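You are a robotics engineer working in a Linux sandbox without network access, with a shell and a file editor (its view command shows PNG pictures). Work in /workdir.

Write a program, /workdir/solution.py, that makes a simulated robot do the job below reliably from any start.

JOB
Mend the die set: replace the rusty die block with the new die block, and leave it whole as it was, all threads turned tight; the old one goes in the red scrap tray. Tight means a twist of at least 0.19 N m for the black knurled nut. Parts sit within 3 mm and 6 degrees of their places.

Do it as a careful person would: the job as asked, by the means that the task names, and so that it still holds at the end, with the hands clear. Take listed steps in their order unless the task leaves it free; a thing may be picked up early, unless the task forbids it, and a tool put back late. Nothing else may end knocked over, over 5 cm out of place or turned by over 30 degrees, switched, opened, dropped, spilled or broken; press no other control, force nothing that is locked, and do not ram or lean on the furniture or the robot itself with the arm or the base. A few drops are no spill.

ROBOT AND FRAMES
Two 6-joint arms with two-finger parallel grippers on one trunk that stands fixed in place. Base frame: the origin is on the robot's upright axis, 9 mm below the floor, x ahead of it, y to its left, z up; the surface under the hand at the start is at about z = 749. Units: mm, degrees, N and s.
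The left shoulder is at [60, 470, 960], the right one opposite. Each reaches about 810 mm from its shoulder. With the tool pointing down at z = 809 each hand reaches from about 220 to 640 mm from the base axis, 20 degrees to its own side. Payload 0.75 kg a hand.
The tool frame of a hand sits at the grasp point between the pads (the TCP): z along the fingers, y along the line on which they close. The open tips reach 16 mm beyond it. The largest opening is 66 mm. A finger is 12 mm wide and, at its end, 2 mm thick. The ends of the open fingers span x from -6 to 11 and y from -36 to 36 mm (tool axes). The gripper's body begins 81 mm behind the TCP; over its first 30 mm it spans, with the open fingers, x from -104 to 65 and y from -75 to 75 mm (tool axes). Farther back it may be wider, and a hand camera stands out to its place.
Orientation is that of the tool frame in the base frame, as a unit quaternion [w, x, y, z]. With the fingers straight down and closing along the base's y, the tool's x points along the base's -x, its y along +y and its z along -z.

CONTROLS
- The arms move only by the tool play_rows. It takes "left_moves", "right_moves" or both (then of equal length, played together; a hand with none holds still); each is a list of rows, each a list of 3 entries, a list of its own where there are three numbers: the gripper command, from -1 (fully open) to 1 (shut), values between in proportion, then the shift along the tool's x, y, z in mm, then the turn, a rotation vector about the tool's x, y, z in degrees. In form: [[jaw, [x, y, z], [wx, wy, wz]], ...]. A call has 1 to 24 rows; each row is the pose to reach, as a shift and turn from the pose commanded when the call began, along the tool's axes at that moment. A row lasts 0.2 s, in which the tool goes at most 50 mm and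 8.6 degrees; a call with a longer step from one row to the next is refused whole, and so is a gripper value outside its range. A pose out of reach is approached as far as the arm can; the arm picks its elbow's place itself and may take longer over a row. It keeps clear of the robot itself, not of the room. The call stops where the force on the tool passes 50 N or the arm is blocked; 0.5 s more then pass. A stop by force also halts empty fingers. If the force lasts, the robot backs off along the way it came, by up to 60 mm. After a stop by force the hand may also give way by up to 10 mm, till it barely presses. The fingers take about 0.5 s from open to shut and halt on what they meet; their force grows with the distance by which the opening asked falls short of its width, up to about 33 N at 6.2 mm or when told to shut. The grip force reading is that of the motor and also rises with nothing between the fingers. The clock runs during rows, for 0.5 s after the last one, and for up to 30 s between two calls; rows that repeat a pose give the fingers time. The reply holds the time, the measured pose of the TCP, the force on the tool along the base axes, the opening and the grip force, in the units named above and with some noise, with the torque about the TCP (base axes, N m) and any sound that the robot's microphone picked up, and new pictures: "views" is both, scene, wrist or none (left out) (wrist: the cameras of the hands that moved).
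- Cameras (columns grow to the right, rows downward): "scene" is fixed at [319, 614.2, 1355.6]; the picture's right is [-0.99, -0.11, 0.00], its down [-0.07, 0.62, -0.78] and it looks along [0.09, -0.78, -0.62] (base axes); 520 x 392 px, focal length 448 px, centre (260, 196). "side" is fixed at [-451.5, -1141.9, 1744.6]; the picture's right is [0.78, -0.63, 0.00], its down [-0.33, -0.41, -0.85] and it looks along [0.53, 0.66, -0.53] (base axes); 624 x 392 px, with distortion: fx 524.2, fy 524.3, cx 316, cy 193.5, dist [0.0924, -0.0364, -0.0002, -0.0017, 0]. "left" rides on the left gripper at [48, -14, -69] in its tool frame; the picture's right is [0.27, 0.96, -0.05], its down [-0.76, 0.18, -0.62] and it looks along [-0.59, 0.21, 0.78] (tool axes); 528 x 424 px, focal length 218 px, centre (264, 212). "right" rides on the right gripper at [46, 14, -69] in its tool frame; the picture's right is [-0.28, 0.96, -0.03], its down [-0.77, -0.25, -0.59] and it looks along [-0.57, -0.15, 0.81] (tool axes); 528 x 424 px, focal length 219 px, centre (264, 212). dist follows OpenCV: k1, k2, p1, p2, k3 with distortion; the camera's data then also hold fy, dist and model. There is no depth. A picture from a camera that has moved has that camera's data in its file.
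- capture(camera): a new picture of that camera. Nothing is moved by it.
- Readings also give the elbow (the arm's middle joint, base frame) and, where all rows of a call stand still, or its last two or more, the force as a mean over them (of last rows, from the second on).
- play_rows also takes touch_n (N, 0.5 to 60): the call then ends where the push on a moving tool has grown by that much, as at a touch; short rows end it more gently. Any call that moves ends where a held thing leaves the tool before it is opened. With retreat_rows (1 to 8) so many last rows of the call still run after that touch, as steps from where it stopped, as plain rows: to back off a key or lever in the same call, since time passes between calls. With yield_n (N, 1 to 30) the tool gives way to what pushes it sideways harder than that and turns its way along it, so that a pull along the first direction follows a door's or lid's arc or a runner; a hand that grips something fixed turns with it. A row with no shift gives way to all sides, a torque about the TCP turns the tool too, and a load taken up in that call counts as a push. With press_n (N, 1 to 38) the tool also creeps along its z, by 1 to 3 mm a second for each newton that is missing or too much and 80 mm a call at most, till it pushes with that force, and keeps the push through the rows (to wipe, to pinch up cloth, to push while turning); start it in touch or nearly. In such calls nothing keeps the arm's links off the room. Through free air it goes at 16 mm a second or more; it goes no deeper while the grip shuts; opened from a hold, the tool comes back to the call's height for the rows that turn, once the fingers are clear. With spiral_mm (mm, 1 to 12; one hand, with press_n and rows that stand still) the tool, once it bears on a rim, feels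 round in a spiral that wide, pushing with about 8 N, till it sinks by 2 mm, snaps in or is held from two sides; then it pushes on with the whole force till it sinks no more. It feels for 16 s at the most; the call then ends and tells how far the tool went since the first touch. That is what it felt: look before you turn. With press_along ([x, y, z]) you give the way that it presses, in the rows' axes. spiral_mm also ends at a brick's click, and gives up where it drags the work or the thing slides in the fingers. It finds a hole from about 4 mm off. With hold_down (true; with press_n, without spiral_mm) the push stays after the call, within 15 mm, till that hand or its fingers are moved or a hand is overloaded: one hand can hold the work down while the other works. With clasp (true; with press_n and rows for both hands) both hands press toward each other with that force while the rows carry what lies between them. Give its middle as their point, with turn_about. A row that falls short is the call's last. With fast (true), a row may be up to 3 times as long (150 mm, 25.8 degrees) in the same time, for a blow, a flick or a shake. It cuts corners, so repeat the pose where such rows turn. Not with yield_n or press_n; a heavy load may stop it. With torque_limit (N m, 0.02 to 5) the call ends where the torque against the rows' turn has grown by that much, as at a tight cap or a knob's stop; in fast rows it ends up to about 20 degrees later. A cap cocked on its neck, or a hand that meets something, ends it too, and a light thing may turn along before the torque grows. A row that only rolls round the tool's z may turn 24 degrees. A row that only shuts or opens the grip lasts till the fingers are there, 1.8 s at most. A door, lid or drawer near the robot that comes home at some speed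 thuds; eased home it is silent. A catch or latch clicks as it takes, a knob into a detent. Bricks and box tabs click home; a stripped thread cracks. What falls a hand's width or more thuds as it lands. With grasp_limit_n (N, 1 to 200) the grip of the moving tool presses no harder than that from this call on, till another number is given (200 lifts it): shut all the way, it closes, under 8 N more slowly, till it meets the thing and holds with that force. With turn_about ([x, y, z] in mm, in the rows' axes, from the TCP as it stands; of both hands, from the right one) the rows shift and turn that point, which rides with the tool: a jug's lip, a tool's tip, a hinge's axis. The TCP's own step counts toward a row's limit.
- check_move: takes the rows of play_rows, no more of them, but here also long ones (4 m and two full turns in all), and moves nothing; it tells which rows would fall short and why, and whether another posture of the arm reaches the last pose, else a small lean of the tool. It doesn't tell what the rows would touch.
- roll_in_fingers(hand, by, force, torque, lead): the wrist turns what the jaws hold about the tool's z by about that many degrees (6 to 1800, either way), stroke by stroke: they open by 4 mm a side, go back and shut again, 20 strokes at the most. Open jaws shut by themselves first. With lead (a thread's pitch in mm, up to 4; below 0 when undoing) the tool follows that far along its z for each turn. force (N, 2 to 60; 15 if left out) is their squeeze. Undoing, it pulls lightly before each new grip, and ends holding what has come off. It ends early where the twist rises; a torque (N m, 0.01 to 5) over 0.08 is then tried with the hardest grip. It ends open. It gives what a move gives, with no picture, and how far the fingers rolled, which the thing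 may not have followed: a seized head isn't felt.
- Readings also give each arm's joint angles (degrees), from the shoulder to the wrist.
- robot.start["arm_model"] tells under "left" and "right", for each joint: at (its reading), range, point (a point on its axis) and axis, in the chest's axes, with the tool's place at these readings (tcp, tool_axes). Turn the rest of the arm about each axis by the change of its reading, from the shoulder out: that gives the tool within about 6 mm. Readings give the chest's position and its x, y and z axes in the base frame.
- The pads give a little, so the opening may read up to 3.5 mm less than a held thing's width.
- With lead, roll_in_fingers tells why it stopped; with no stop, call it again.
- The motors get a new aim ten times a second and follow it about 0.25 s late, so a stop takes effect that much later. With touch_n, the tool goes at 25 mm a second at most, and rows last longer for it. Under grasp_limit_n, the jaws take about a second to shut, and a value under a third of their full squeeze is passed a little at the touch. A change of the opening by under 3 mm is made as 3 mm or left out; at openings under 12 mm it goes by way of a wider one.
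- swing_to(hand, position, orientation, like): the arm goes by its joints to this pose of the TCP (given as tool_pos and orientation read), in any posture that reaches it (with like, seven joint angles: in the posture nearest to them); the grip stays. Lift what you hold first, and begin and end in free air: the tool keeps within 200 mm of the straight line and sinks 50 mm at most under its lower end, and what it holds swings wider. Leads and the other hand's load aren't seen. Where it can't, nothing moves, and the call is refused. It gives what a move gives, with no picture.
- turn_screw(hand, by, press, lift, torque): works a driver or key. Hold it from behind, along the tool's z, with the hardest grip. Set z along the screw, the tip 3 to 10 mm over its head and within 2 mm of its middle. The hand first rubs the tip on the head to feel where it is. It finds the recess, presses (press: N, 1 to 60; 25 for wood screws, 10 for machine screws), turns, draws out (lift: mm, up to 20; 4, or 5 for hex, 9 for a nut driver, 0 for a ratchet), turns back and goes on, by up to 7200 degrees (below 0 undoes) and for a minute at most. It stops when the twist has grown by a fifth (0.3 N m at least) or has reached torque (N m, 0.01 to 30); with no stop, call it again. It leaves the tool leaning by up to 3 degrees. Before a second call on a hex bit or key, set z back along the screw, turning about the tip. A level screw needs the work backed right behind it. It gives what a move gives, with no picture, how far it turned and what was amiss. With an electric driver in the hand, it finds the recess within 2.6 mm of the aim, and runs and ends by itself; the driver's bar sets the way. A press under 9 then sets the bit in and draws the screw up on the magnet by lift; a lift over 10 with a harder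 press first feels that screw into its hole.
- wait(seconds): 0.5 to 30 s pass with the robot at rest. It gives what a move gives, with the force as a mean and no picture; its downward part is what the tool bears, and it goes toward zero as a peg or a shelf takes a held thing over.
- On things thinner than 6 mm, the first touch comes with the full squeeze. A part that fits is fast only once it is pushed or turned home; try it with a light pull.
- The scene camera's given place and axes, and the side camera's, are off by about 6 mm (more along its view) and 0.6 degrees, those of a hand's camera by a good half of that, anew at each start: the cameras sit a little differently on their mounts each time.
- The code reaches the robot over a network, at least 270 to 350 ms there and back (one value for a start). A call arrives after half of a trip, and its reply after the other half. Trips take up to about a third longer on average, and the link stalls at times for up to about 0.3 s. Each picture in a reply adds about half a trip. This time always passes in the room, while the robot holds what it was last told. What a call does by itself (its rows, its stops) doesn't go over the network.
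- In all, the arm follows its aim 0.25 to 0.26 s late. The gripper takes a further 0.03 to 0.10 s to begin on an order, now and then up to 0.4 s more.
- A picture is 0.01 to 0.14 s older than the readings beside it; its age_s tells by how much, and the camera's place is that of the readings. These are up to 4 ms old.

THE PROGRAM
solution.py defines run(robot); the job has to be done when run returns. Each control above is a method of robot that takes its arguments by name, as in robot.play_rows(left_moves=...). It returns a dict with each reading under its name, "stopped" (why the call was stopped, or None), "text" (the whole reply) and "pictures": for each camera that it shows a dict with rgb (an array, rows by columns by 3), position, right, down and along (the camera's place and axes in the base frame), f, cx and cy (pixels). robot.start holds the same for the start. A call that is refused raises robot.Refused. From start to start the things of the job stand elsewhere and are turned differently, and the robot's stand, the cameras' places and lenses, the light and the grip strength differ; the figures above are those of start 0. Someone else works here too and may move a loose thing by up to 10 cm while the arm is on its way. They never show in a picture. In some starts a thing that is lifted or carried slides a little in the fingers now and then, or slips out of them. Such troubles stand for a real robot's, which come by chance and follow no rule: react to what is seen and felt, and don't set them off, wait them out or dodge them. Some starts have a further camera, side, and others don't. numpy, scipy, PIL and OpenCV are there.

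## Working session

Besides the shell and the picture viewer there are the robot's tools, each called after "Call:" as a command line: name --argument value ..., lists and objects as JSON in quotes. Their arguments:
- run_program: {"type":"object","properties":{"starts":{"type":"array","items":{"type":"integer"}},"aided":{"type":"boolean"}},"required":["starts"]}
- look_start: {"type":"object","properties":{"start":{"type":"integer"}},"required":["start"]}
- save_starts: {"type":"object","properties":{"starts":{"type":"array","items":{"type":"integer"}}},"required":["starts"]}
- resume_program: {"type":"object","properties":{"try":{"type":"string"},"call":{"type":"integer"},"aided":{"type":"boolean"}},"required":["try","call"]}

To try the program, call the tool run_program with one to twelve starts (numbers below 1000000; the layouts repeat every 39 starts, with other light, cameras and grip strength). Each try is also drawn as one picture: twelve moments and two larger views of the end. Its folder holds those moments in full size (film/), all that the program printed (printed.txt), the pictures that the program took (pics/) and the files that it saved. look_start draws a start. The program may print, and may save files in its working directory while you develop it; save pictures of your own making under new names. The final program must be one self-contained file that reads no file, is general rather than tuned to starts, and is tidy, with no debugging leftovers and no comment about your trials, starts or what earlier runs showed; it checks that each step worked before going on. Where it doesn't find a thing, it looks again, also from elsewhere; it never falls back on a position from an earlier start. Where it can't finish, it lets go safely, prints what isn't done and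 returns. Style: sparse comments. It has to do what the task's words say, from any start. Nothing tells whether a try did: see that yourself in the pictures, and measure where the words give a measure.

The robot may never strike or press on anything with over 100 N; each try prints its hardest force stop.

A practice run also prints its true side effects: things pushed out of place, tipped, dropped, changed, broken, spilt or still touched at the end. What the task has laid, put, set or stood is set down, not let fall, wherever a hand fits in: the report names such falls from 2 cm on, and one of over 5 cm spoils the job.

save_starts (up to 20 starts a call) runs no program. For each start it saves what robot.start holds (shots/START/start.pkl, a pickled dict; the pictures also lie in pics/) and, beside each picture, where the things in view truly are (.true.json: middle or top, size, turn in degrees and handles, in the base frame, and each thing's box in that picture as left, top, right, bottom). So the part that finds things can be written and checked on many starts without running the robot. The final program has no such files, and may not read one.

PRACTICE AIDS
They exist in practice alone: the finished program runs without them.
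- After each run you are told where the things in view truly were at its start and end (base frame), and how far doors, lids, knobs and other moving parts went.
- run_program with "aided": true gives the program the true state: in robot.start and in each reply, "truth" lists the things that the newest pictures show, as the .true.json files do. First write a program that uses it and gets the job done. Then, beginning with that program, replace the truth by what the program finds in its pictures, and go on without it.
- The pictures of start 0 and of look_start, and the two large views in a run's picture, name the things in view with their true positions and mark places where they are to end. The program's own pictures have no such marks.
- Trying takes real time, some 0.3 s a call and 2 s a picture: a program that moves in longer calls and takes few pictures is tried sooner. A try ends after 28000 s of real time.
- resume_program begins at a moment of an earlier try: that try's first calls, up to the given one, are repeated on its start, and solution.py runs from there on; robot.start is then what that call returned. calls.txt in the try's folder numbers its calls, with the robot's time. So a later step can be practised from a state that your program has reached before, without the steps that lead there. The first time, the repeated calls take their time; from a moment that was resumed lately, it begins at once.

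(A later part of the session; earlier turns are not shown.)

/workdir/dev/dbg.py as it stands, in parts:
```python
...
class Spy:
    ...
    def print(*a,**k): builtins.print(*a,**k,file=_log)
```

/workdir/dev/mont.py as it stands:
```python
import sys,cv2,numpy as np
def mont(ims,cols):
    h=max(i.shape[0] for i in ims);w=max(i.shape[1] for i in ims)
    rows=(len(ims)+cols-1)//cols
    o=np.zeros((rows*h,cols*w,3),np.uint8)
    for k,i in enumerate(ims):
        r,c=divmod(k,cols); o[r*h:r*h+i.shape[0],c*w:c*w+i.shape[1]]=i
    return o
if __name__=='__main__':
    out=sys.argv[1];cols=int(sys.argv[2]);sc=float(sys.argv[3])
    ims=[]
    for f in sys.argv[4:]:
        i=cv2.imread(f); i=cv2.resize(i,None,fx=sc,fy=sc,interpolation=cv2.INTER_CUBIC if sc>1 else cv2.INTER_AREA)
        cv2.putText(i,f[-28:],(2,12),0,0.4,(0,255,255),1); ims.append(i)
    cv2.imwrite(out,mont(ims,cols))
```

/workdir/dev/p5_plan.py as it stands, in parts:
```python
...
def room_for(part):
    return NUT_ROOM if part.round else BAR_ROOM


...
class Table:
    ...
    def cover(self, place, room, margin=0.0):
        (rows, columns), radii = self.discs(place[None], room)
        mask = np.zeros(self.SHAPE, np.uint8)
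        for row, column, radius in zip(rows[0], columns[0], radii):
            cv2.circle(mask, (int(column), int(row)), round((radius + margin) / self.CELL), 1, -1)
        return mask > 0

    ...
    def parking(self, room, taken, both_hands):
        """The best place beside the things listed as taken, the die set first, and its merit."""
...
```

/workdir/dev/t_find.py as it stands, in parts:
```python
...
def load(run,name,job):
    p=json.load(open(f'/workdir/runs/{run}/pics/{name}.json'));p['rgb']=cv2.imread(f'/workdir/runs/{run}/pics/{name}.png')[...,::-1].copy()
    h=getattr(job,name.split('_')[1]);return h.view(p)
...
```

View /tmp/m.png

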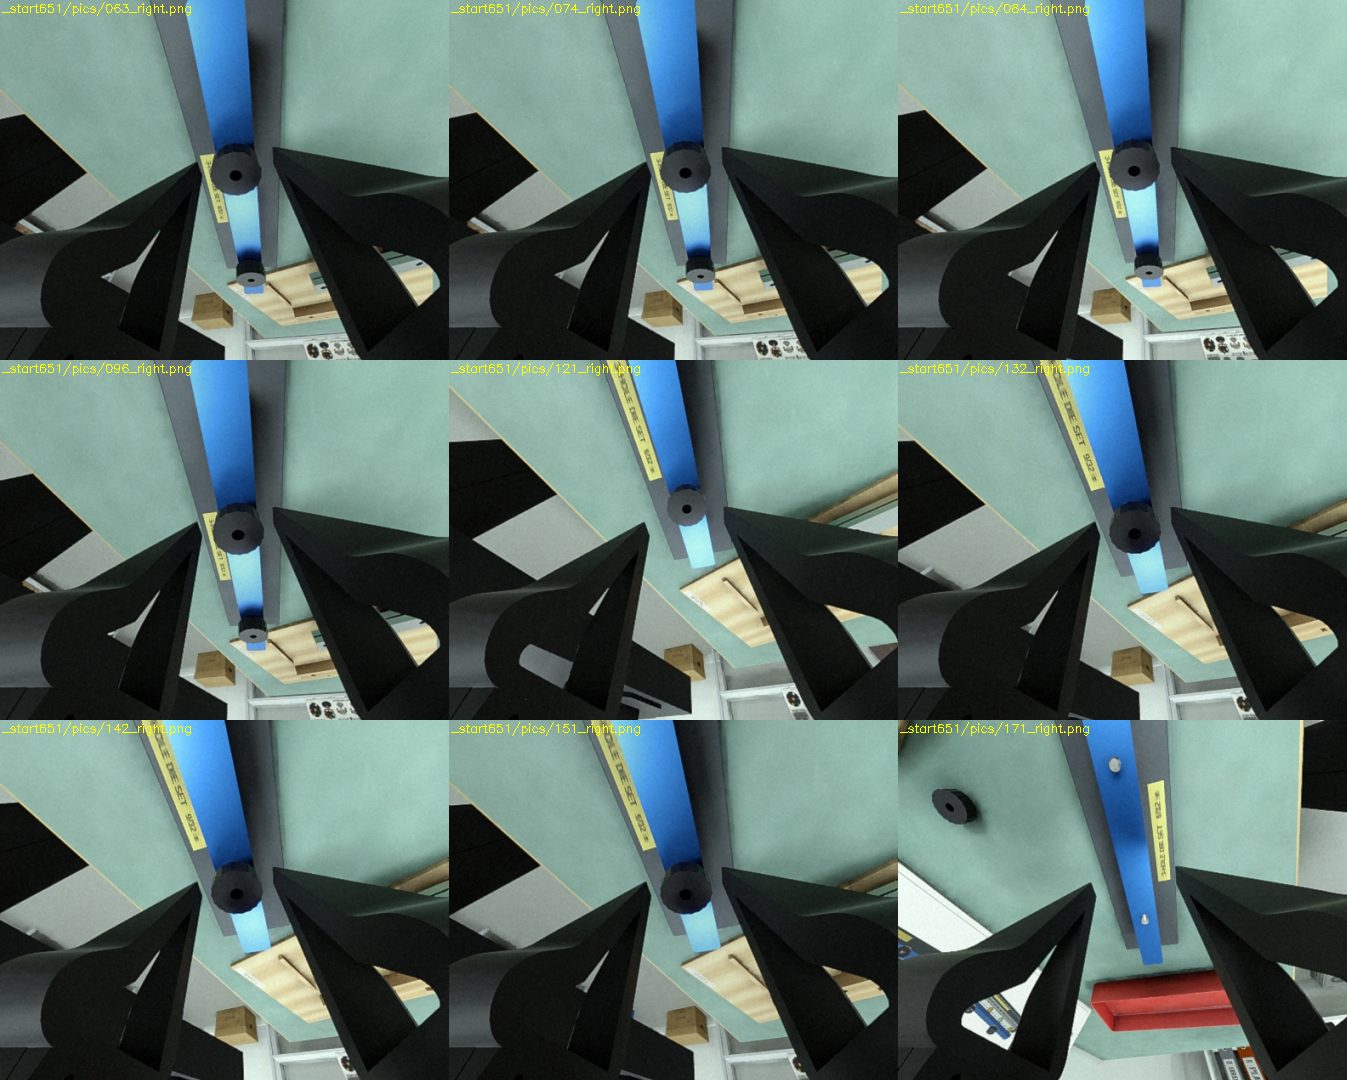

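```bash
cd /workdir && sed -n 86,112p runs/049_start651/calls.txt; cat dev/p5*.py; cat dev/stub.py; cp dev/stub.py solution.py
```

```text
86 165.3 s play_rows
87 170.2 s play_rows
88 171.8 s play_rows
89 173.5 s play_rows
90 174.5 s play_rows
91 176.2 s play_rows
92 177.8 s play_rows
93 179.3 s play_rows
94 185.0 s play_rows
95 188.8 s play_rows
96 190.1 s play_rows
97 190.5 s capture
98 192.6 s play_rows
99 194.2 s play_rows
100 195.5 s play_rows
101 196.5 s play_rows
102 200.2 s play_rows
103 201.4 s play_rows
104 202.5 s play_rows
105 204.1 s play_rows
106 207.8 s play_rows
107 208.2 s capture
108 209.7 s play_rows
109 211.3 s play_rows
110 215.1 s play_rows
111 216.3 s play_rows
112 217.4 s play_rows
# ---------------------------------------------------------------- room on the table

REACH = 565.0

# The room that each thing needs, with the fingers round it: discs as x, y and radius.
SOLE_ROOM = [(x, y, 0) for x in np.linspace(-142, 142, 15) for y in (-36, -12, 12, 36)]
BAR_ROOM = [(x, 0, 14) for x in np.linspace(-111, 111, 13)] + [(0, 0, 30)]
NUT_ROOM = [(0, 0, 28)]
FINGER_ROOM = [(0, -25, 8), (0, 25, 8)]


def room_for(part):
    return NUT_ROOM if part.round else BAR_ROOM


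def as_place(pose):
    return np.r_[pose[:2, 3], heading(pose[:, 0])]


def spots(places, offsets):
    """Where local offsets lie for each of many places (x, y, yaw), as complex numbers."""
    return places[:, :1] + 1j * places[:, 1:2] + np.exp(1j * np.radians(places[:, 2:])) * np.asarray(offsets)


def stretch(hand, places, offsets):
    return abs(spots(places, offsets) - complex(*hand.shoulder[:2]))


class Table:
    """A map of the bare table, and the choice of places on it."""

    CORNER, SHAPE, CELL = np.array([60.0, -780.0]), (230, 400), 3.0

    def __init__(self, world, views, sole, left, right):
        self.world, self.left, self.right = world, left, right
        self.random = np.random.default_rng(0)
        self.home = as_place(world.pose(sole))
        ring = self.cover(self.home, SOLE_ROOM, 70) & ~self.cover(self.home, SOLE_ROOM, 20)
        layers = []
        for view in views:
            image, valid = world.from_above(view, self.CORNER, self.SHAPE, self.CELL, 0)
            image = np.log(cv2.GaussianBlur(image, (0, 0), 0.8) + 15)
            smooth = norm(np.hypot(*np.gradient(image, axis=(0, 1))), axis=2) < 0.06
            layers.append((image[..., ::2] - image[..., 1:2], valid & smooth))
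        tint = np.median(np.vstack([tints[valid & ring] for tints, valid in layers]), 0)
        bare = np.zeros(self.SHAPE, np.uint8)
        outline = world.scale * np.array([142 + 36j, 142 - 36j, -142 - 36j, -142 + 36j])
        corners = self.cells(spots(self.home[None], outline))
        cv2.fillConvexPoly(bare, np.int32(np.vstack(corners[::-1]).T), 1)
        for tints, valid in layers:
            alike = np.uint8(valid & (norm(tints - tint, axis=2) < 0.16))
            count, labels = cv2.connectedComponents(cv2.morphologyEx(alike, cv2.MORPH_OPEN, np.ones((3, 3))), None, 4)
            for patch in (labels == label for label in range(1, count)):
                if (ring & patch).sum() > 20 and norm(np.median(tints[patch], 0) - tint) < 0.07:
                    bare |= patch
        closed = cv2.morphologyEx(bare, cv2.MORPH_CLOSE, cv2.getStructuringElement(cv2.MORPH_ELLIPSE, (9, 9)))
        self.bare = (bare | closed & self.cover(self.home, SOLE_ROOM, 22)) > 0
        self.empty = self.distances()

    def cells(self, points):
        return tuple(np.clip((values - corner) / self.CELL, 0, size - 1).round().astype(int)
                     for values, corner, size in zip((points.real, points.imag), self.CORNER, self.SHAPE))

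    def discs(self, places, room):
        room = self.world.scale * np.array(room)
        return self.cells(spots(places, room[:, 0] + 1j * room[:, 1])), room[:, 2]

    def cover(self, place, room, margin=0.0):
        (rows, columns), radii = self.discs(place[None], room)
        mask = np.zeros(self.SHAPE, np.uint8)
        for row, column, radius in zip(rows[0], columns[0], radii):
            cv2.circle(mask, (int(column), int(row)), round((radius + margin) / self.CELL), 1, -1)
        return mask > 0

    def distances(self, taken=()):
        """How far each cell is from all but bare table, with the listed places and their room taken."""
        bare = np.uint8(self.bare)
        for place, room in taken:
            bare[self.cover(place, room)] = 0
        inside, outside = (cv2.distanceTransform(mask, cv2.DIST_L2, 5) for mask in (bare, 1 - bare))
        return self.CELL * (inside - outside)

    def clearance(self, places, room, distances):
        cells, radii = self.discs(places, room)
        return (distances[cells] - radii).min(1)

    def take_off(self, places, distances):
        """Where the left hand best slides a block from each place before it lifts it, and the cost of that."""
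        along = np.exp(1j * np.radians(places[:, 2]))
        inward = complex(*self.left.shoulder[:2]) - spots(places, [0])[:, 0]
        along, inward = along * np.sign((inward / along).real), inward / abs(inward)
        best, least = places.copy(), np.full(len(places), np.inf)
        wanted = np.minimum(self.clearance(places, BAR_ROOM, distances), 8)
        for way in (along, inward, (along + inward) / 2, 1j + 0 * along):
            lack = 0
            for distance in range(0, 180, 20):
                moved = places + distance * np.c_[way.real, way.imag, 0 * wanted]
                lack += np.maximum(wanted - self.clearance(moved, BAR_ROOM, distances), 0)
                reach = leverage(stretch(self.left, moved, [-85, 85]).min(1), stretch(self.left, moved, [0])[:, 0])
                cost = 0.07 * np.maximum(reach - LIFTING_REACH + 15, 0) ** 2 + 6 * lack + 0.05 * distance
                best[cost < least] = moved[cost < least]
                least = np.minimum(least, cost)
        return best, least

    def parking(self, room, taken, both_hands):
        """The best place beside the things listed as taken, the die set first, and its merit."""
        places = self.random.uniform([200, -720, -180], [600, 120, 180], (8000, 3))
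        distances = self.distances(taken)
        for spread in (12, 4, 0):
            lack = np.maximum(18 - self.clearance(places, room, distances), 0)
            merit = -lack * (6 + both_hands * np.minimum(lack, 20))
            merit -= 0.2 * norm(places[:, :2] - taken[0][0][:2], axis=1)
            reach = stretch(self.right, places, [0])[:, 0]
            merit -= 10 * np.maximum(reach - REACH - 10, 0) + 10 * np.maximum(280 - reach, 0)
            merit -= 0.8 * np.maximum(reach - REACH + 65, 0) * (room is NUT_ROOM)
            # The gripper's body must also clear what stands at the back of the table.
            merit += 4 * np.minimum(self.clearance(places + [50, 0, 0], NUT_ROOM, self.empty), 0) * (places[:, 0] > 440)
            if both_hands:
                merit -= 10 * np.maximum(stretch(self.left, places, [-85, 85]).min(1) - REACH, 0)
                merit -= 10 * np.maximum(stretch(self.right, places, PINS).max(1) - REACH - 45, 0)
                places, merit = places[np.argsort(-merit)[:300]], -np.sort(-merit)[:300]
                merit -= self.take_off(places, distances)[1]
            best = places[np.argsort(-merit)[:60]]
            places = np.vstack([best, self.random.normal(np.repeat(best, 30, 0), spread)])
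        return best[0], merit.max()

    def arrange(self, sole_place):
        """Places for the old block, the retainer and the two nuts, and their joint merit."""
        taken, total = [(sole_place, SOLE_ROOM)], 0
        for room in (BAR_ROOM, BAR_ROOM, NUT_ROOM, NUT_ROOM):
            place, merit = self.parking(room, taken, len(taken) == 1)
            taken.append((place, room))
            total += merit
        return [place for place, _ in taken[1:]], total

    def work_place(self, askew):
        """Where to slide the die set so that the right hand reaches all of it and its parts find room."""
        moves = self.random.normal(0, [70, 70, 35], (9000, 3))
        moves[0] = 0
        places = self.home + moves
        merit = -0.3 * norm(moves * [1, 1, 2], axis=1) - 40 * moves.any(1)
        merit -= 10 * np.maximum(stretch(self.right, places, STUDS).max(1) - REACH + 8, 0)
        merit -= 10 * np.maximum(stretch(self.right, places, PINS).max(1) - REACH - 40, 0)
        merit -= 0.15 * np.maximum(stretch(self.right, places, [0])[:, 0] - LIFTING_REACH + 10, 0) ** 2
        wrists = [-170, 0, 170]
        merit -= 10 * np.maximum(np.min([np.maximum(stretch(hand, places, wrists), stretch(hand, places[:1], wrists))
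                                         for hand in (self.left, self.right)], (0, 2)) - REACH, 0)
        at_home = min(self.clearance(places[:1], SOLE_ROOM, self.empty)[0], 15)
        for t in (0.25, 0.5, 0.75, 1.0):
            lack = self.clearance(self.home + t * moves, SOLE_ROOM, self.empty) - at_home * (1 - t) - 15 * t
            merit += 6 * np.minimum(lack, 0) * moves.any(1)
        if askew:
            outward = np.angle(spots(places, [0])[:, 0] - complex(*self.right.shoulder[:2]), deg=True)
            merit -= 20 * np.maximum(25 - abs(wrap(places[:, 2] - outward, 180)), 0)
        order = np.argsort(-merit)
        shortlist = np.r_[order[:20], order[20:600:20]]
        merit[shortlist] += [self.arrange(place)[1] for place in places[shortlist]]
        return places[shortlist[merit[shortlist].argmax()]]


import sys; sys.path.insert(0,'/workdir/dev')
def run(robot):
    import dbg; dbg.dev_run(robot)
```

Call:
run_program --starts '[651]'

```text
start 651: the program ran to its end; ended at 577 s after 344 calls; force stops 0; side effects: ds nut1 on the floor; ds nut1 was dropped, not set down; picture: runs/050_start651/film.png
truly, at the start (base frame, mm): die set sole middle [398.0, -84.0, 773.0], turned -108.0 degrees; new die block middle [575.0, -329.0, 763.0], turned 177.0 degrees; punch pin middle [432.0, 22.0, 771.0], turned -108.0 degrees; punch pin middle [398.0, -84.0, 771.0], turned -108.0 degrees; blue retainer middle [398.0, -84.0, 792.0], turned -108.0 degrees; black knurled nut middle [415.0, -31.0, 805.0], turned 150.0 degrees; black knurled nut middle [381.0, -137.0, 806.0], turned 50.0 degrees; rusty die block middle [398.0, -84.0, 762.0], turned -108.0 degrees; red scrap tray top [490.0, 143.0, 749.0], turned -105.0 degrees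; red scrap tray middle [490.0, 143.0, 762.0], turned -105.0 degrees; spares board middle [474.0, -436.0, 755.0], turned -83.0 degrees; die set leaflet middle [765.0, -93.0, 877.0], turned -93.0 degrees
truly, at the end (base frame, mm): die set sole middle [422.0, -149.0, 773.0], turned -107.0 degrees; new die block middle [422.0, -149.0, 762.0], turned -107.0 degrees; punch pin middle [455.0, -42.0, 771.0], turned -101.0 degrees; punch pin middle [422.0, -149.0, 771.0], turned -105.0 degrees; punch pin middle [389.0, -255.0, 771.0], turned -113.0 degrees; blue retainer middle [422.0, -149.0, 792.0], turned -107.0 degrees; black knurled nut middle [227.0, -237.0, 12.0], turned 69.0 degrees; black knurled nut middle [534.0, -250.0, 752.0], turned 10.0 degrees; rusty die block middle [344.0, -54.0, 752.0], turned -91.0 degrees; red scrap tray top [490.0, 143.0, 749.0], turned -105.0 degrees; spares board middle [474.0, -436.0, 755.0], turned -83.0 degrees; red scrap tray middle [490.0, 143.0, 762.0], turned -105.0 degrees
FAILED screw_nuts_on 340 Failure('the nut was not found')
```

```bash
cd /workdir && ls runs/050_start651; python dev/summ.py 050 1500; cat dev/dbg.py | head -120
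```

```text
calls.txt
ck_fit_new_block.pkl
ck_fit_retainer.pkl
ck_move_pins.pkl
ck_nuts.pkl
ck_survey.pkl
ck_take_apart.pkl
f007.jpg
f009.jpg
f018.jpg
f030.jpg
f032.jpg
f035.jpg
f046.jpg
f057.jpg
f066.jpg
f073.jpg
f092.jpg
f103.jpg
f113.jpg
f121.jpg
f142.jpg
f147.jpg
f158.jpg
f163.jpg
f174.jpg
f178.jpg
f182.jpg
f194.jpg
f196.jpg
f204.jpg
f215.jpg
f219.jpg
f227.jpg
f229.jpg
f240.jpg
f244.jpg
f251.jpg
f253.jpg
f260.jpg
f264.jpg
f272.jpg
f274.jpg
f286.jpg
f290.jpg
f303.jpg
f305.jpg
f316.jpg
f319.jpg
film
film.png
log.txt
pics
printed.txt
solution.py
trace.txt
v007.pkl
v009.pkl
v018.pkl
v030.pkl
v032.pkl
v035.pkl
v046.pkl
v057.pkl
v066.pkl
v073.pkl
v092.pkl
v103.pkl
v113.pkl
v121.pkl
v142.pkl
v147.pkl
v158.pkl
v163.pkl
v174.pkl
v178.pkl
v182.pkl
v194.pkl
v196.pkl
v204.pkl
v215.pkl
v219.pkl
v227.pkl
v229.pkl
v240.pkl
v244.pkl
v251.pkl
v253.pkl
v260.pkl
v264.pkl
v272.pkl
v274.pkl
v286.pkl
v290.pkl
v303.pkl
v305.pkl
v316.pkl
v319.pkl
start651 [32, 106, 32, 45, 71, 30] lines 6 on 0 snug []
      073:TEXT 86 heard: thud, thud; 319:LOST nut
import os,pickle,builtins,traceback
def DEBUG(*a): print(*a)
for _f in sorted(os.listdir('/workdir/dev')):
    if _f[0]=='p' and _f[1].isdigit() and _f.endswith('.py'): exec(compile(open('/workdir/dev/'+_f).read(),'/workdir/dev/'+_f,'exec'))
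np.set_printoptions(precision=2,suppress=True,linewidth=200)
class Fake: pass
def draw(view,found,text='',im=None):
    if im is None: im=cv2.resize(view.rgb[...,::-1],None,fx=2,fy=2,interpolation=cv2.INTER_CUBIC)
    for m in found.values():
        for at,good in m.marks:
            for u,g in zip(at,good): cv2.circle(im,(int(2*u[0]+1),int(2*u[1]+1)),1,(0,255,255) if g else (0,0,255),-1)
    cv2.putText(im,text,(4,40),0,.7,(255,0,255),2)
    return im
def tr(r,name): return [(*[int(c) for c in t['centre']],int(t['yaw']),t['tilt']) for t in r.get('truth') or [] if t['name']==name and 'centre' in t]
def TRUTH(hand,name): return tr(S.reply,{'nut':'black knurled nut','die set':'die set sole','retainer':'blue retainer','scrap tray':'red scrap tray'}.get(name,name))
S=Fake();S.view=None;S.n=0;S.calls=0;S.time=0;S.job=None;S.done=set();INJECT=[]
def SHOW(view,part,found):
    if view is not S.view: S.view,S.im=view,None;S.n=S.calls
    S.im=draw(view,found,im=S.im);cv2.imwrite(f'f{S.n:03d}.jpg',S.im)
    w=S.job.world;pickle.dump((view.rgb,view.f,{(p.name,i):w.to_camera(view,p) for i,p in enumerate(w.parts)}),open(f'v{S.n:03d}.pkl','wb'))
    print(f'   f{S.n:03d}',' '.join(f'{p.name.split()[0]}:{m.good}/{m.seen}'+(f'(x{m.cross_good}/{m.cross_seen})' if not p.round else '') for p,m in found.items() if m.seen),w.belief[part] if part.parent is not None else '')
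def CHECK(job,name):
    rb=job.left.robot;views=job.views;job.views=[];job.left.robot=job.right.robot=None
    pickle.dump((job,S.calls),open(f'ck_{name}.pkl','wb'));job.views=views;job.left.robot=job.right.robot=rb
    print(f'== {name} done: call {S.calls} t {S.time:.0f} k {job.world.scale:.3f}')
class Spy:
    def __init__(s,r): s.r=r;s.start=r.start;s.Refused=r.Refused;s.t=open('trace.txt','w',buffering=1)
    def __getattr__(s,n):
        def f(**k):
            o=S.reply=getattr(s.r,n)(**k);S.calls+=1;S.time=o.get('time',S.time)
            for l in o['text'].split('\n'):
                if any(x in l for x in('sound','heard','thud','click','crack','left the','slip')): print('  TEXT',S.calls,l[:200])
            for name in('left','right'):
                if name+'_moves' in k and S.job:
                    h=getattr(S.job,name);rows=k[name+'_moves'];c=h.command@frame(rows[-1][1],rot(rows[-1][2]))
                    w,x,y,z=o[name+'_orientation'];m=frame(o[name+'_tool_pos'],Rotation.from_quat([x,y,z,w]).as_matrix());q=h.inverse(m)
                    who='<'.join(fr.name for fr in traceback.extract_stack()[::-1][2:6])
                    builtins.print(S.calls,name[0],f'n{len(rows)} j{rows[-1][0]:.1f}','p',m[:3,3].round(1),'q',q.round(1),'q-c',wrap(q-h.inverse(c)),'sag',h.sag,'g',o[name+'_finger_gap'],o[name+'_finger_force'],'F',o[name+'_ft_force'],'M',o[name+'_moment'],who,file=s.t)
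                    if o['stopped'] or 'short' in o['text']: builtins.print('   !!',o['stopped'],'|',[l for l in o['text'].split('\n') if 'short' in l],file=s.t)
            if n=='play_rows' and S.job and S.job.hand and S.job.hand.load is not None and [fr.name for fr in traceback.extract_stack()][-5:-3]==['lift','move']:
                h=S.job.hand;key=(S.step,h.load.name.split()[0])
                if key in INJECT and (S.step,id(h.load)) not in S.done:
                    S.done.add((S.step,id(h.load)));print('TEXT injected slip',key);z=[[0,0,0],[0,0,0]];j=1-2*(o[h.name+'_finger_gap']+7)/66
                    o=s.r.play_rows(**{h.name+'_moves':[[j,*z]]*5+[[1,*z]]*6});S.calls+=1
            return o
        return f
def dev_run(robot,resume=None,until=None):
    robot=Spy(robot);steps=["survey","take_apart","fit_new_block","move_pins","fit_retainer","screw_nuts_on","scrap_old_block","put_set_back"]
    if resume:
        job,S.calls=pickle.load(open(f'/workdir/runs/{resume[0]}/ck_{resume[1]}.pkl','rb'));job.left.robot=job.right.robot=robot;steps=steps[steps.index(resume[1])+1:]
        for a,b in[(job.sole,make_sole()),(job.retainer,make_retainer()),(job.tray,make_tray()),(job.new,make_block('n',GREYS,STEEL,True)),(job.old,make_block('o',BROWNS,RUST,False))]+[(p,make_pin()) for p in job.pins]+[(p,make_nut()) for p in job.nuts]: a.outlines,a.solids=b.outlines,b.solids
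        if 'fit_retainer' not in steps: job.retainer.outlines[1:]=stud_tips()
    else: job=Repair(robot)
    S.job=job
    try:
        for st in steps:
            S.step=st;getattr(job,st)();CHECK(job,st)
            if st==until:break
    except Exception as e:
        print(traceback.format_exc());builtins.print('FAILED',st,S.calls,repr(e))
        if not until: job.give_up()
if 'runs' in os.getcwd():
    _log=open('log.txt','w',buffering=1)
    def print(*a,**k): builtins.print(*a,**k,file=_log)
```

```bash
cd /workdir && sed -n 1,60p runs/050_start651/log.txt | cut -c1-260; awk '$1>=73 && $1<=93' runs/050_start651/trace.txt | cut -c1-330; cat dev/p2*.py | sed -n 1,400p | grep -n "" | sed -n 1,20p; ls dev/p[0-9]*.py
```

```text
cand die set [390. -78.] -110 ['219/222 x37/40', '120/120 x20/20'] 154
cand die set [404. -88.] 71 ['161/191 x21/30', '123/123 x20/20'] 81
cand die set [389. -88.] -110 ['214/214 x32/32', '123/123 x20/20'] 121
FOUND die set [  404.66   -88.37 -9994.9     -0.01     0.    -109.91] []
   f007 die:169/169(x22/22) retainer:88/88(x10/10) nut:47/67 nut:49/67 
   f009 die:157/157(x21/21) retainer:78/80(x10/10) nut:31/48 nut:49/67 
label Counter({-1: np.int64(296), 1: np.int64(0)})
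cand new die block [ 579. -341.] -2 ['238/238 x120/120'] 107
cand new die block [ 577. -340.] -4 ['238/238 x120/120'] 83
FOUND new die block [  579.96  -334.89 -9987.97     0.91     5.29    -4.41] []
slide [ 25.28 -67.96  -0.     0.    -0.01   0.41] {0: np.float64(72.51061609572457), -92: np.float64(72.09411316559022), 92: np.float64(72.9306589346306)}
   f018 die:168/168(x21/21) retainer:76/79(x10/10) nut:61/67 nut:35/49 
take retainer [-0.47 -0.07 -0.56 -0.08  0.34  0.38] 22.0
slid [-1.09  0.   -0.14 -0.    0.    0.23] [-1.18  2.19  0.21  0.95  0.47 -0.3 ] [-13.6  -3.4  -5. ] 22.0
   f030 die:174/174(x22/22) retainer:80/83(x10/10) nut:49/67 nut:44/55 
slide [ 1.8  -2.95  0.01  0.04 -0.01  0.2 ] {0: np.float64(3.4568635638446312), -92: np.float64(3.22011995515083), 92: np.float64(3.706927717711782)}
   f032 die:213/213(x31/31) retainer:118/118(x20/20) nut:48/67 nut:47/67 
parking [array([350.84, -59.44,  88.4 ]), array([ 517.61, -157.73, -114.07]), array([ 235.33, -238.86,  143.22]), array([ 541.56, -256.01,  -33.6 ])] -336.14731266778284
== survey done: call 32 t 70 k 1.030
   f035 die:177/178(x20/20) retainer:106/109(x20/20) nut:55/67 nut:57/67 
take nut [-0.13 -0.99 -0.92 -0.43  0.18  0.11] 25.0
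  rise -0.1 -7.6 25.0
  rise 0.1 -12.4 25.0
   f046 die:156/157(x19/19) retainer:83/93(x9/10) nut:64/67 nut:60/67 
  rise 0.1 -11.7 25.1
   f057 die:156/158(x19/19) retainer:83/93(x10/10) nut:65/67 nut:59/67 
  rise -0.0 -11.6 25.1
   f066 die:157/158(x19/19) retainer:83/94(x10/10) nut:65/67 nut:56/67 
  rise -0.0 -12.1 25.1
   f073 die:158/159(x19/19) retainer:82/93(x10/10) nut:64/67 nut:59/67 
  rise 13.0 -3.7 25.0
set nut [ 0.02  0.12 -0.27 -0.1   0.14 -0.12] 25.0
  TEXT 86 heard: thud, thud
   f092 die:106/106(x16/16) retainer:68/68(x10/10) nut:56/67 
take nut [ 0.18 -1.07 -1.18  0.03  0.11  0.22] 25.1
  rise -0.1 -5.9 25.1
  rise -0.0 -11.5 25.1
   f103 die:95/95(x14/14) retainer:61/62(x10/10) nut:64/67 
  rise -0.0 -11.0 25.1
   f113 die:96/98(x15/15) retainer:63/64(x10/10) nut:58/67 
  rise -0.0 -12.1 25.0
   f121 die:99/99(x15/15) retainer:62/63(x10/10) nut:61/67 
  rise 6.7 -3.5 25.0
set nut [ 0.7   0.89  2.81  0.04 -0.12  0.12] 25.0
== nuts done: call 138 t 266 k 1.031
   f142 die:169/169(x22/22) retainer:112/116(x15/19) 
take retainer [ 0.03  0.51  0.67 -0.01 -0.56  0.27] 22.0
   f147 retainer:121/125(x46/46) [ 0.33 -0.04  0.32 -0.11 -0.33  0.11]
   f147 die:112/112(x9/9) 
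set retainer [-0.06  0.39  1.49 -0.04 -0.11 -0.06] 22.0
   f158 die:155/156(x23/23) rusty:93/115(x20/21) punch:36/40 punch:40/40 
take rusty die block [ 0.04 -0.3  -0.03 -0.07 -0.08 -0.11] 22.6
   f163 rusty:103/127(x45/48) punch:40/40 punch:38/40 [ 0.   -0.05 -0.32  0.23 -0.19 -0.06]
   f163 die:111/112(x8/8) 
set rusty die block [ 0.98  0.51  1.4  -0.04 -0.17  0.13] 22.6
== take_apart done: call 170 t 317 k 1.031
   f174 new:237/238(x120/120) 
   f178 new:238/238(x120/120) 
slot [0. 0.] [ 579.67 -335.    176.54]
   f182 new:175/176(x87/87) 
74 r n2 j-0.3 p [ 438.8 -102.3  823.6] q [ 43.4  44.5  66.8   2.1  69.9 151.1] q-c [-0.1   1.59 -0.96 -0.08  0.77  0.  ] sag [0.   0.45 0.   0.   0.1  0.  ] g 42.1 0.1 F [13.4, 11.4, -1.8] M [-0.28, 0.24, 0.04] follow<move<settle<regrip
75 r n2 j-0.3 p [ 439.  -101.6  822.4] q [ 43.4  44.5  67.    2.4  69.5 150.7] q-c [-0.03  1.64 -0.81 -0.1   0.37  0.17] sag [0.   0.45 0.   0.   0.1  0.  ] g 42.1 0.0 F [12.2, 13.2, -2.7] M [-0.3, 0.21, 0.04] follow<move<settle<regrip
76 r n2 j-0.3 p [ 438.2 -102.4  822.2] q [ 43.3  44.5  67.1   2.4  69.6 151. ] q-c [-0.02  0.39  0.15  0.03 -0.4  -0.11] sag [0.   0.45 0.   0.   0.1  0.  ] g 42.1 0.1 F [6.8, 6.2, -0.7] M [0.12, 0.04, 0.01] follow<aim<settle<regrip
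77 r n3 j1.0 p [ 438.1 -102.4  822.2] q [ 43.3  44.5  67.2   2.4  69.6 151.1] q-c [-0.01  0.38  0.19  0.03 -0.37  0.02] sag [0.   0.45 0.   0.   0.1  0.  ] g 25.0 33.2 F [4.5, 6.8, 0.1] M [-0.34, 0.0, 0.0] grip<regrip<unscrew<park_nut
78 r n14 j1.0 p [ 436.2 -100.6  822.9] q [  43.3   44.4   67.2    3.3   69.7 -149.5] q-c [-0.04  0.39  0.    0.33 -0.06  0.76] sag [0.   0.45 0.   0.   0.1  0.  ] g 25.0 33.0 F [9.9, 9.4, 3.3] M [-0.19, 0.22, -0.03] follow<roll<unscrew<park_nut
79 r n2 j1.0 p [438.5 -98.7 835.8] q [  43.3   42.8   67.5    3.3   69.4 -149.7] q-c [-0.01  1.38  0.3  -0.04 -0.2  -0.2 ] sag [0.   0.45 0.   0.   0.1  0.  ] g 25.0 33.1 F [7.7, 8.9, -3.7] M [-0.12, 0.03, 0.05] follow<is_loose<unscrew<park_nut
80 r n1 j1.0 p [438.1 -98.8 834.6] q [  43.3   42.8   67.8    3.4   69.  -149.5] q-c [-0.01  0.41  0.32  0.1  -0.25  0.18] sag [0.   0.45 0.   0.   0.1  0.  ] g 25.0 33.2 F [2.0, 3.4, -2.0] M [0.09, -0.21, 0.01] follow<relax<is_loose<unscrew
81 r n4 j1.0 p [438.7 -99.8 856.1] q [  43.1   41.1   66.6    3.4   71.8 -149.6] q-c [-0.    1.47  0.67  0.04 -0.37 -0.14] sag [0.   0.45 0.   0.   0.1  0.  ] g 25.0 33.0 F [-1.1, -0.7, -7.7] M [0.2, -0.26, -0.04] follow<move<lift<park_nut
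82 r n20 j1.0 p [ 229.8 -238.4  860.9] q [ 52.8   1.2 130.1   1.8  49.9   1.6] q-c [ 0.09  0.38 -0.17 -0.41  0.12  0.39] sag [0.   0.45 0.   0.   0.1  0.  ] g 25.0 33.2 F [6.9, 7.5, -1.8] M [-0.27, 0.23, 0.03] follow<move<go<travel
83 r n4 j1.0 p [ 228.6 -240.4  787.9] q [ 52.7  13.8 132.5   2.3  36.8   1. ] q-c [ 0.25  0.01 -0.85 -0.12  0.99  0.23] sag [0.   0.45 0.   0.   0.1  0.  ] g 25.0 33.4 F [0.8, 3.2, 5.1] M [-0.3, 0.19, 0.1] follow<move<go<travel
84 r n4 j1.0 p [ 230.3 -240.3  764.7] q [ 52.5  18.  133.1   2.5  31.4   1. ] q-c [ 0.08 -0.44 -0.63  0.13  0.56  0.01] sag [0.   0.45 0.   0.   0.1  0.  ] g 25.0 32.5 F [2.0, 2.3, 5.3] M [-0.27, 0.24, -0.05] follow<move<set_down<park_nut
85 r n1 j1.0 p [ 229.9 -240.1  764.7] q [ 52.5  18.  133.1   2.9  31.4   0.4] q-c [-0.09  0.44  0.02  0.48  0.09 -0.61] sag [0.   0.45 0.   0.   0.1  0.  ] g 25.0 32.7 F [-0.5, 0.8, -2.9] M [-0.12, 0.09, 0.07] follow<relax<let_go<set_down
86 r n3 j-0.3 p [ 229.4 -239.7  764.7] q [ 52.6  18.  133.1   3.   31.4   0.6] q-c [ 0.04  0.44  0.02  0.5   0.09 -0.39] sag [0.   0.45 0.   0.   0.1  0.  ] g 43.9 0.0 F [-0.5, -1.2, -1.4] M [-0.08, 0.03, 0.03] grip<let_go<set_down<park_nut
87 r n4 j-0.3 p [ 230.  -237.   812.2] q [ 52.4   9.3 132.1   3.2  40.4   0.5] q-c [-0.15  0.99  0.43  0.48 -0.31 -0.46] sag [0.   0.45 0.   0.   0.1  0.  ] g 43.9 0.1 F [-1.0, -0.8, -8.7] M [0.29, -0.23, -0.04] follow<move<let_go<set_down
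88 r n3 j-0.3 p [ 229.8 -236.3  857.2] q [ 52.5   2.1 129.9   2.9  49.3   0.7] q-c [ 0.02  1.08  0.74 -0.04 -0.56 -0.23] sag [0.   0.45 0.   0.   0.1  0.  ] g 43.9 0.0 F [-0.9, -1.2, -7.8] M [0.31, -0.19, -0.04] follow<move<go<travel
89 r n24 j-0.3 p [ 338.2 -217.9  852.9] q [ 41.   16.1 110.6   2.8  55.   93.8] q-c [ 0.06  0.    0.46  0.35 -0.25 -0.52] sag [0.   0.45 0.   0.   0.1  0.  ] g 43.9 0.1 F [-7.5, -6.8, 0.0] M [0.27, -0.2, -0.07] follow<move<go<travel
90 r n15 j-0.3 p [ 400.9 -206.5  851.9] q [ 36.8  24.8  96.5   2.3  60.3 151.1] q-c [ 0.35 -0.08  0.56 -0.01 -0.32 -0.  ] sag [0.   0.45 0.   0.   0.1  0.  ] g 43.9 0.0 F [-10.7, -7.3, 0.5] M [0.27, -0.26, -0.05] follow<move<go<travel
91 r n2 j-0.3 p [ 402.4 -208.1  848.1] q [ 36.4  25.2  96.8   2.5  59.6 150.4] q-c [-0.04 -0.25 -0.49  0.06  0.42 -0.15] sag [0.   0.45 0.   0.   0.1  0.  ] g 43.9 0.1 F [2.0, 2.9, 4.4] M [-0.24, 0.23, 0.02] follow<move<go<travel
93 r n5 j-0.3 p [ 402.2 -208.5  819.2] q [ 36.4  28.2  98.    2.5  55.5 151.2] q-c [-0.07 -0.37 -0.54  0.38  0.84 -0.24] sag [0.   0.45 0.   0.   0.1  0.  ] g 43.9 0.0 F [1.5, 2.0, 4.5] M [-0.17, 0.35, 0.03] follow<move<settle<take
1:# ---------------------------------------------------------------- the parts
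2:
3:# Nominal sizes in mm; the common scale of all parts is measured.
4:STUDS = (-54.0, 54.0)
5:PINS = (-108.0, 0.0, 108.0)
6:SOLE_TOP, STUD_TOP = 10.0, 56.2
7:BLOCK_HEIGHT, RETAINER_HEIGHT, NUT_HEIGHT = 15.0, 9.0, 15.0
8:RETAINER_SEAT = 41.8
9:NUT_SEAT = RETAINER_SEAT + RETAINER_HEIGHT
10:PIN_HEAD, PIN_SHANK = 16.0, 14.0
11:TRAY_FLOOR = 4.0
12:
13:# Mixes of red, green and blue in which a face outshines its surroundings.
14:DARK = (0.0, -0.7, -0.3)
15:BLUE = (-0.5, 0.0, 1.0)
16:STEEL = (0.0, 0.0, 1.0)
17:RUST = ((1.0, -1.4, 0.0), (0.15, 0.5, -0.65))
18:RUST_ON_RED = (-0.5, 1.6, -0.7)
19:BRASS = ((0.0, 1.0, -1.2), (0.0, 0.0, -0.7))
20:LABEL = (0.5, 0.5, 0.0)
dev/p1_geom.py
dev/p2_parts.py
dev/p3_vision.py
dev/p4_hand.py
dev/p5_plan.py
dev/p6_job.py
```

```bash
cd /workdir && cat > /tmp/map.py <<'E'
import sys,glob;sys.path.insert(0,'/workdir/dev')
import dbg,pickle,numpy as np,cv2
ims=[]
for d in sys.argv[2:]:
    try: job,_=pickle.load(open(d+'/ck_survey.pkl','rb'))
    except Exception as e: print(d,e);continue
    t=job.table;im=np.dstack([t.bare*160]*3).astype(np.uint8)
    im[t.cover(t.home,dbg.SOLE_ROOM,4)]=(0,0,255)
    for p,pl in job.parking.items(): im[t.cover(pl,dbg.room_for(p))]=(0,255,0)
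    im=np.ascontiguousarray(im[::-1,::-1]);cv2.putText(im,d.split('/')[-1],(4,14),0,.45,(255,0,255),1);im[-1]=255;im[:,-1]=255;ims.append(im)
n=4
while len(ims)%n: ims.append(ims[0]*0)
cv2.imwrite(sys.argv[1],np.vstack([np.hstack(ims[i:i+n]) for i in range(0,len(ims),n)]))
E
python /tmp/map.py /tmp/m.png runs/050_start651 runs/048_* runs/043_*; P=runs/050_start651/pics; ls $P | grep png | head -14;  python dev/mont.py /tmp/m2.png 3 0.85 $(ls $P/*right.png | sed -n 2,8p); cat dev/p3_vision.py | sed -n '/def from_above/,/^    def /p'; cat dev/p4_hand.py
```

```text
000_left.png
000_right.png
000_scene.png
000_side.png
003_right.png
006_right.png
009_right.png
012_right.png
015_right.png
017_right.png
020_right.png
024_right.png
039_right.png
042_right.png
    def from_above(self, view, corner, shape, cell, height):
        """The picture laid onto a level plane, rows along x and columns along y, and where it is valid."""
        cells = np.indices(shape).reshape(2, -1).T
        points = apply(inv(self.camera(view)), np.c_[corner + cell * cells, np.full(len(cells), self.table + height)])
        pixels = view.pixels(points)
        valid = view.shows(pixels) & (points[:, 2] > 20)
        image = cv2.remap(view.image, np.float32(pixels).reshape(*shape, 2), None, cv2.INTER_LINEAR)
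        return image, valid.reshape(shape)

    def candidates(self, view, part, around, radius, rest):
# ---------------------------------------------------------------- the arms

UPPER_ARM = np.array([59.55, 0.0, 300.0])
FOREARM, WRIST_TO_TCP, FULL_GAP = 300.0, 199.8, 66.0
JOINT_LOW = np.array([-170, -100, 16, -100, 8, -166])
JOINT_HIGH = np.array([170, 66.5, 172, 100, 120, 166])
SHOULDER, WRIST = np.eye(6)[1], np.array([0, 0, 0, 1, 1, 1])
SLACK = np.array([0.6, 0.6, 0.8, 0.25, 0.25, 0.15])
OWN_SAG = np.array([0.0, 0.45, 0.0, 0.0, 0.1, 0.0])
SHOULDER_STIFFNESS = 3000.0  # N mm a degree
LIFTING_REACH = 495.0  # not far beyond it the shoulder is too weak to raise a die block


def leverage(wrist, tool):
    """The reach of an upright tool that loads the shoulder as much as these level distances do."""
    return 0.57 * wrist + 0.43 * tool


class Failure(Exception):
    pass


class Dropped(Failure):
    pass


class Hand:
    """One arm. Poses are true ones; joint angles are those read, mirrored for the left arm."""

    def __init__(self, robot, name, world):
        self.robot, self.name, self.world = robot, name, world
        start = robot.start
        self.shoulder = np.array(start["arm_model"][name]["point"][1]) + np.round(start["chest position"])
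        self.errors = [(name, "offsets"), (name, "slack")]
        world.belief.reset(self.errors[0], [1.3, 0.9, 1.0, 3.0, 1.5, 2.5])
        world.belief.reset(self.errors[1], SLACK)
        self.read(start)
        self.command = self.forward(self.joints)
        self.opening = FULL_GAP
        self.load = None
        self.seen_from = self.joints
        # A moving joint comes to rest at command + sag - band * direction.
        self.sag = OWN_SAG.copy()
        self.band = np.array([0.18, 1.15, 0.5, 0.12, 0.3, 0.27])
        self.doubt = np.tile(np.diag([0.3, 0.15]) ** 2, (6, 1, 1))
        self.cast = np.ones(3)
        self.given_mount = inv(self.command) @ View(start["pictures"][name], self).given
        self.mount, self.mount_fits = self.given_mount, []
        self.cast = self.view(start["pictures"][name]).cast()

    @property
    def holds_bar(self):
        return self.load is not None and not self.load.round

    def bear(self, load):
        self.load = load
        self.sag = OWN_SAG + np.array([0, 0.075, 0.035, 0, 0, 0]) * (load.size[2] if self.holds_bar else 0)
        self.doubt[1:5, 0, 0] += [0.2, 0.1, 0.04, 0.08] if self.holds_bar else 0.02

    def forward(self, q):
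        upper = rot_z(q[0]) @ rot_y(q[1])
        fore = upper @ rot_y(q[2])
        tool = fore @ rot_z(q[3]) @ rot_y(q[4]) @ rot_z(q[5])
        return frame(self.shoulder + upper @ UPPER_ARM + FOREARM * fore[:, 2] + WRIST_TO_TCP * tool[:, 2], tool)

    def inverse(self, T):
        wrist = T[:3, 3] - WRIST_TO_TCP * T[:3, 2] - self.shoulder
        upper, crook = norm(UPPER_ARM), np.arctan2(UPPER_ARM[0], UPPER_ARM[2])
        bend = np.arccos(np.clip((wrist @ wrist - upper ** 2 - FOREARM ** 2) / (2 * upper * FOREARM), -1, 1))
        lean = np.arctan2(norm(wrist[:2]), wrist[2])
        lean -= np.arctan2(FOREARM * np.sin(bend), upper + FOREARM * np.cos(bend))
        arm = [heading(wrist), np.degrees(lean - crook), np.degrees(bend + crook)]
        R = (rot_z(arm[0]) @ rot_y(arm[1] + arm[2])).T @ T[:3, :3]
        return np.array(arm + [heading(R[:, 2]), np.degrees(np.arccos(np.clip(R[2, 2], -1, 1))),
                               heading([-R[2, 0], R[2, 1]])])

    def pose(self, joints=None):
        belief = self.world.belief
        q = self.joints if joints is None else joints
        return nudge(self.forward(q + belief[self.errors[0]]), belief[self.errors[1]])

    def solve(self, T):
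        belief = self.world.belief
        return self.inverse(nudge(T, -belief[self.errors[1]])) - belief[self.errors[0]]

    def margin(self, T):
        """Degrees left to the nearest joint limit at this pose; the elbow is to stay well bent."""
        q = self.solve(T)
        return min((q - JOINT_LOW).min(), (JOINT_HIGH - q).min(), (q[2] - 38) / 2)

    def overreach(self, T):
        reaches = norm((apply(T, [-WRIST_TO_TCP * UP, 0 * UP]) - self.shoulder)[:, :2], axis=1)
        return max(leverage(*reaches) - LIFTING_REACH, 0)

    def read(self, reply):
        w, x, y, z = reply[self.name + "_orientation"]
        self.joints = self.inverse(frame(reply[self.name + "_tool_pos"], Rotation.from_quat([x, y, z, w]).as_matrix()))
        self.gap = reply[self.name + "_finger_gap"]
        self.force = np.array(reply[self.name + "_ft_force"])
        self.moment = np.array(reply[self.name + "_moment"])
        self.reply = reply

    def view(self, picture=None):
        view = View(picture or self.robot.capture(camera=self.name)["pictures"][self.name], self)
        view.joints = self.joints = self.inverse(view.given @ inv(self.given_mount))
        view.gap = self.gap
        if self.gap > FULL_GAP - 2 and len(self.mount_fits) < 8:
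            error, share = fit_mount(view, self.given_mount)
            if share > 0.6:
                self.mount_fits.append(error)
                self.mount = nudge(self.given_mount, np.median(self.mount_fits, 0))
        view.mask_fingers(self.mount)
        return self.attend(view)

    def attend(self, view):
        """Forget as much of the arm's slack as its posture has changed since the last picture used."""
        keep = np.exp(-0.02 - norm((view.joints - self.seen_from) * [1, 1, 1, 1, 1, 0.3]) / 40)
        self.world.belief.loosen(self.errors[1], SLACK * np.sqrt(1 - keep ** 2), keep)
        self.seen_from = view.joints
        return view

    def play(self, commands, fast=False):
        """Send joint commands as rows, with rows between where a step would be too long; False if stopped."""
        poses, last = [], self.command
        for q in commands:
            goal = self.forward(q)
            d = difference(goal, last)
            count = int(max(norm(d[:3]) / 48, norm(d[3:]) / (25 if fast else 8.3))) + 1
            poses += [nudge(last, d * (i + 1) / count) for i in range(count)]
            last = goal
        jaw = float(np.clip(1 - 2 * self.opening / FULL_GAP, -1, 1))
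        for first in range(0, len(poses), 24):
            steps = [inv(self.command) @ T for T in poses[first:first + 24]]
            rows = [[jaw, T[:3, 3].round(4).tolist(), rotvec(T).round(5).tolist()] for T in steps]
            self.read(self.robot.play_rows(**{self.name + "_moves": rows}, fast=fast))
            self.command = poses[first + len(steps) - 1]
            if self.reply["stopped"]:
                self.command = self.forward(self.joints - OWN_SAG)
                self.bear(self.load)
                self.doubt[:, 0, 0] += 0.5
                DEBUG("STOP", S.calls, self.reply["stopped"][:90], self.force, self.moment)
            if self.load is not None and self.gap < 0.4 * self.load.size[1]:
                raise Dropped(f"the {self.load.name} slipped out of the fingers")
            if self.reply["stopped"]:
                return False
        return True

    def follow(self, path, rest=1, push=0.0, learn=True, fast=False):
        """Lead the joints along a path, ahead of it by what friction holds back."""
        before, at, way, commands = self.joints, self.joints, np.zeros(6), []
        for q in np.clip(path, JOINT_LOW, JOINT_HIGH):
            moving = abs(q - at) > 0.04
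            way = np.where(moving, np.sign(q - at), way)
            at = np.where(moving, q, at)
            commands.append(at + way * self.band - self.sag + push)
        done = self.play(commands + commands[-1:] * rest, fast)
        if done and learn:
            self.learn(way, abs(self.joints - before), self.joints - at)
        return done

    def learn(self, way, moved, miss):
        """Improve sag and band by how the joints missed their aims; a free hand's excess sag is a mistaken command."""
        self.doubt[:, 0, 0] += (norm(moved[:3]) / (70 if self.holds_bar else 200)) ** 2
        for j in range(6):
            stalled = way[j] * SHOULDER[j] < 0 and self.holds_bar and self.overreach(self.pose()) > 15
            if (way[j] or moved[j] > 0.3) and not stalled:
                h = np.array([1, -way[j]])
                self.doubt[j] += np.diag([0.04 + 0.4 * max(abs(miss[j]) - 0.5, 0), 0.01]) ** 2
                gain = self.doubt[j] @ h / (h @ self.doubt[j] @ h + (0.25 if moved[j] < 0.1 else 0.15) ** 2)
                self.doubt[j] -= np.outer(gain, h @ self.doubt[j])
                self.sag[j] += gain[0] * miss[j]
                self.band[j] += gain[1] * miss[j]
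        if not self.holds_bar:
            self.command = self.forward(self.inverse(self.command) + self.sag - OWN_SAG)
            self.sag = OWN_SAG.copy()

    def line(self, goal, speed):
        """Joint angles along a straight way; a bar in the fingers stays level as it swivels."""
        start, change = self.pose(), self.solve(goal) - self.joints
        way, turn = goal[:3, 3] - start[:3, 3], goal[:3, :3] @ start[:3, :3].T
        swivel = change[0] - change[5]
        swivel += wrap(heading([turn[0, 0] + turn[1, 1], turn[1, 0] - turn[0, 1]]) - swivel)
        lean = rotvec(rot_z(-swivel) @ turn)
        count = int(max(norm(way) / (0.2 * speed), abs(change[3:]).max() / 8)) + 1
        path = []
        for t in np.arange(1, count + 1) / count:
            even = self.joints + t * change
            turned = rot_z(t * swivel) @ rot(t * lean) @ start[:3, :3] if self.holds_bar else self.pose(even)
            path.append(even + wrap(self.solve(frame(start[:3, 3] + t * way, turned)) - even))
        return path

    def move(self, goal, speed=150, learn=True):
        return self.follow(self.line(goal, speed), learn=learn)

    def correction(self, goal, point):
        """Changes of the shoulder and wrist joints that bring a point of the tool to its place at the goal."""
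        tip = frame(point)
        here = self.pose() @ tip
        J = np.stack([difference(self.pose(self.joints + 0.01 * e) @ tip, here) / 0.01 for e in np.eye(6)], 1)
        rows, columns, change = [0, 1, 2, 5], [1, 3, 4, 5], np.zeros(6)
        change[columns] = np.linalg.solve(J[np.ix_(rows, columns)], difference(goal @ tip, here)[rows])
        return change

    def aim(self, goal, point=TIP_Z * UP, tolerance=0.09):
        """Set the wrist, which sticks least, so that the shoulder alone would take the point to the goal."""
        for _ in range(5):
            change = self.correction(goal, point) * WRIST
            if (abs(change[3:]) < tolerance * np.array([1, 1, 2.5])).all():
                break
            self.follow([self.joints + change])

    def roll(self, angle, pivot, step=22, push=0.0):
        """Turn the last joint to this angle while the wrist keeps a point of the tool in its place."""
        def offset(q):
            return (apply(self.forward(q), pivot) - apply(self.forward(self.joints), pivot))[:2]

        J = np.stack([offset(self.joints + 0.01 * e) / 0.01 for e in np.eye(6)[3:5]], 1)
        path = np.linspace(self.joints, np.r_[self.joints[:5], angle], int(abs(angle - self.joints[5]) / step) + 2)[1:]
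        for q in path:
            q[3:5] -= np.linalg.solve(J, offset(q))
        return self.follow(path, rest=0, push=push, learn=self.opening > 0, fast=True)

    def bearing(self, force):
        """Joint offsets with which the shoulder bears down with this force (pulls up, below 0)."""
        lever = norm(self.pose()[:2, 3] - self.shoulder[:2])
        return SHOULDER * (force * lever / SHOULDER_STIFFNESS + np.sign(force) * self.band[1])

    def relax(self):
        self.follow([self.joints], rest=0, learn=False)

    def grip(self, opening):
        self.opening = opening
        for _ in range(3):
            if self.play([self.inverse(self.command)] * 3) and self.gap > opening - 4:
                return
        raise Failure("the fingers do not move as told")
```

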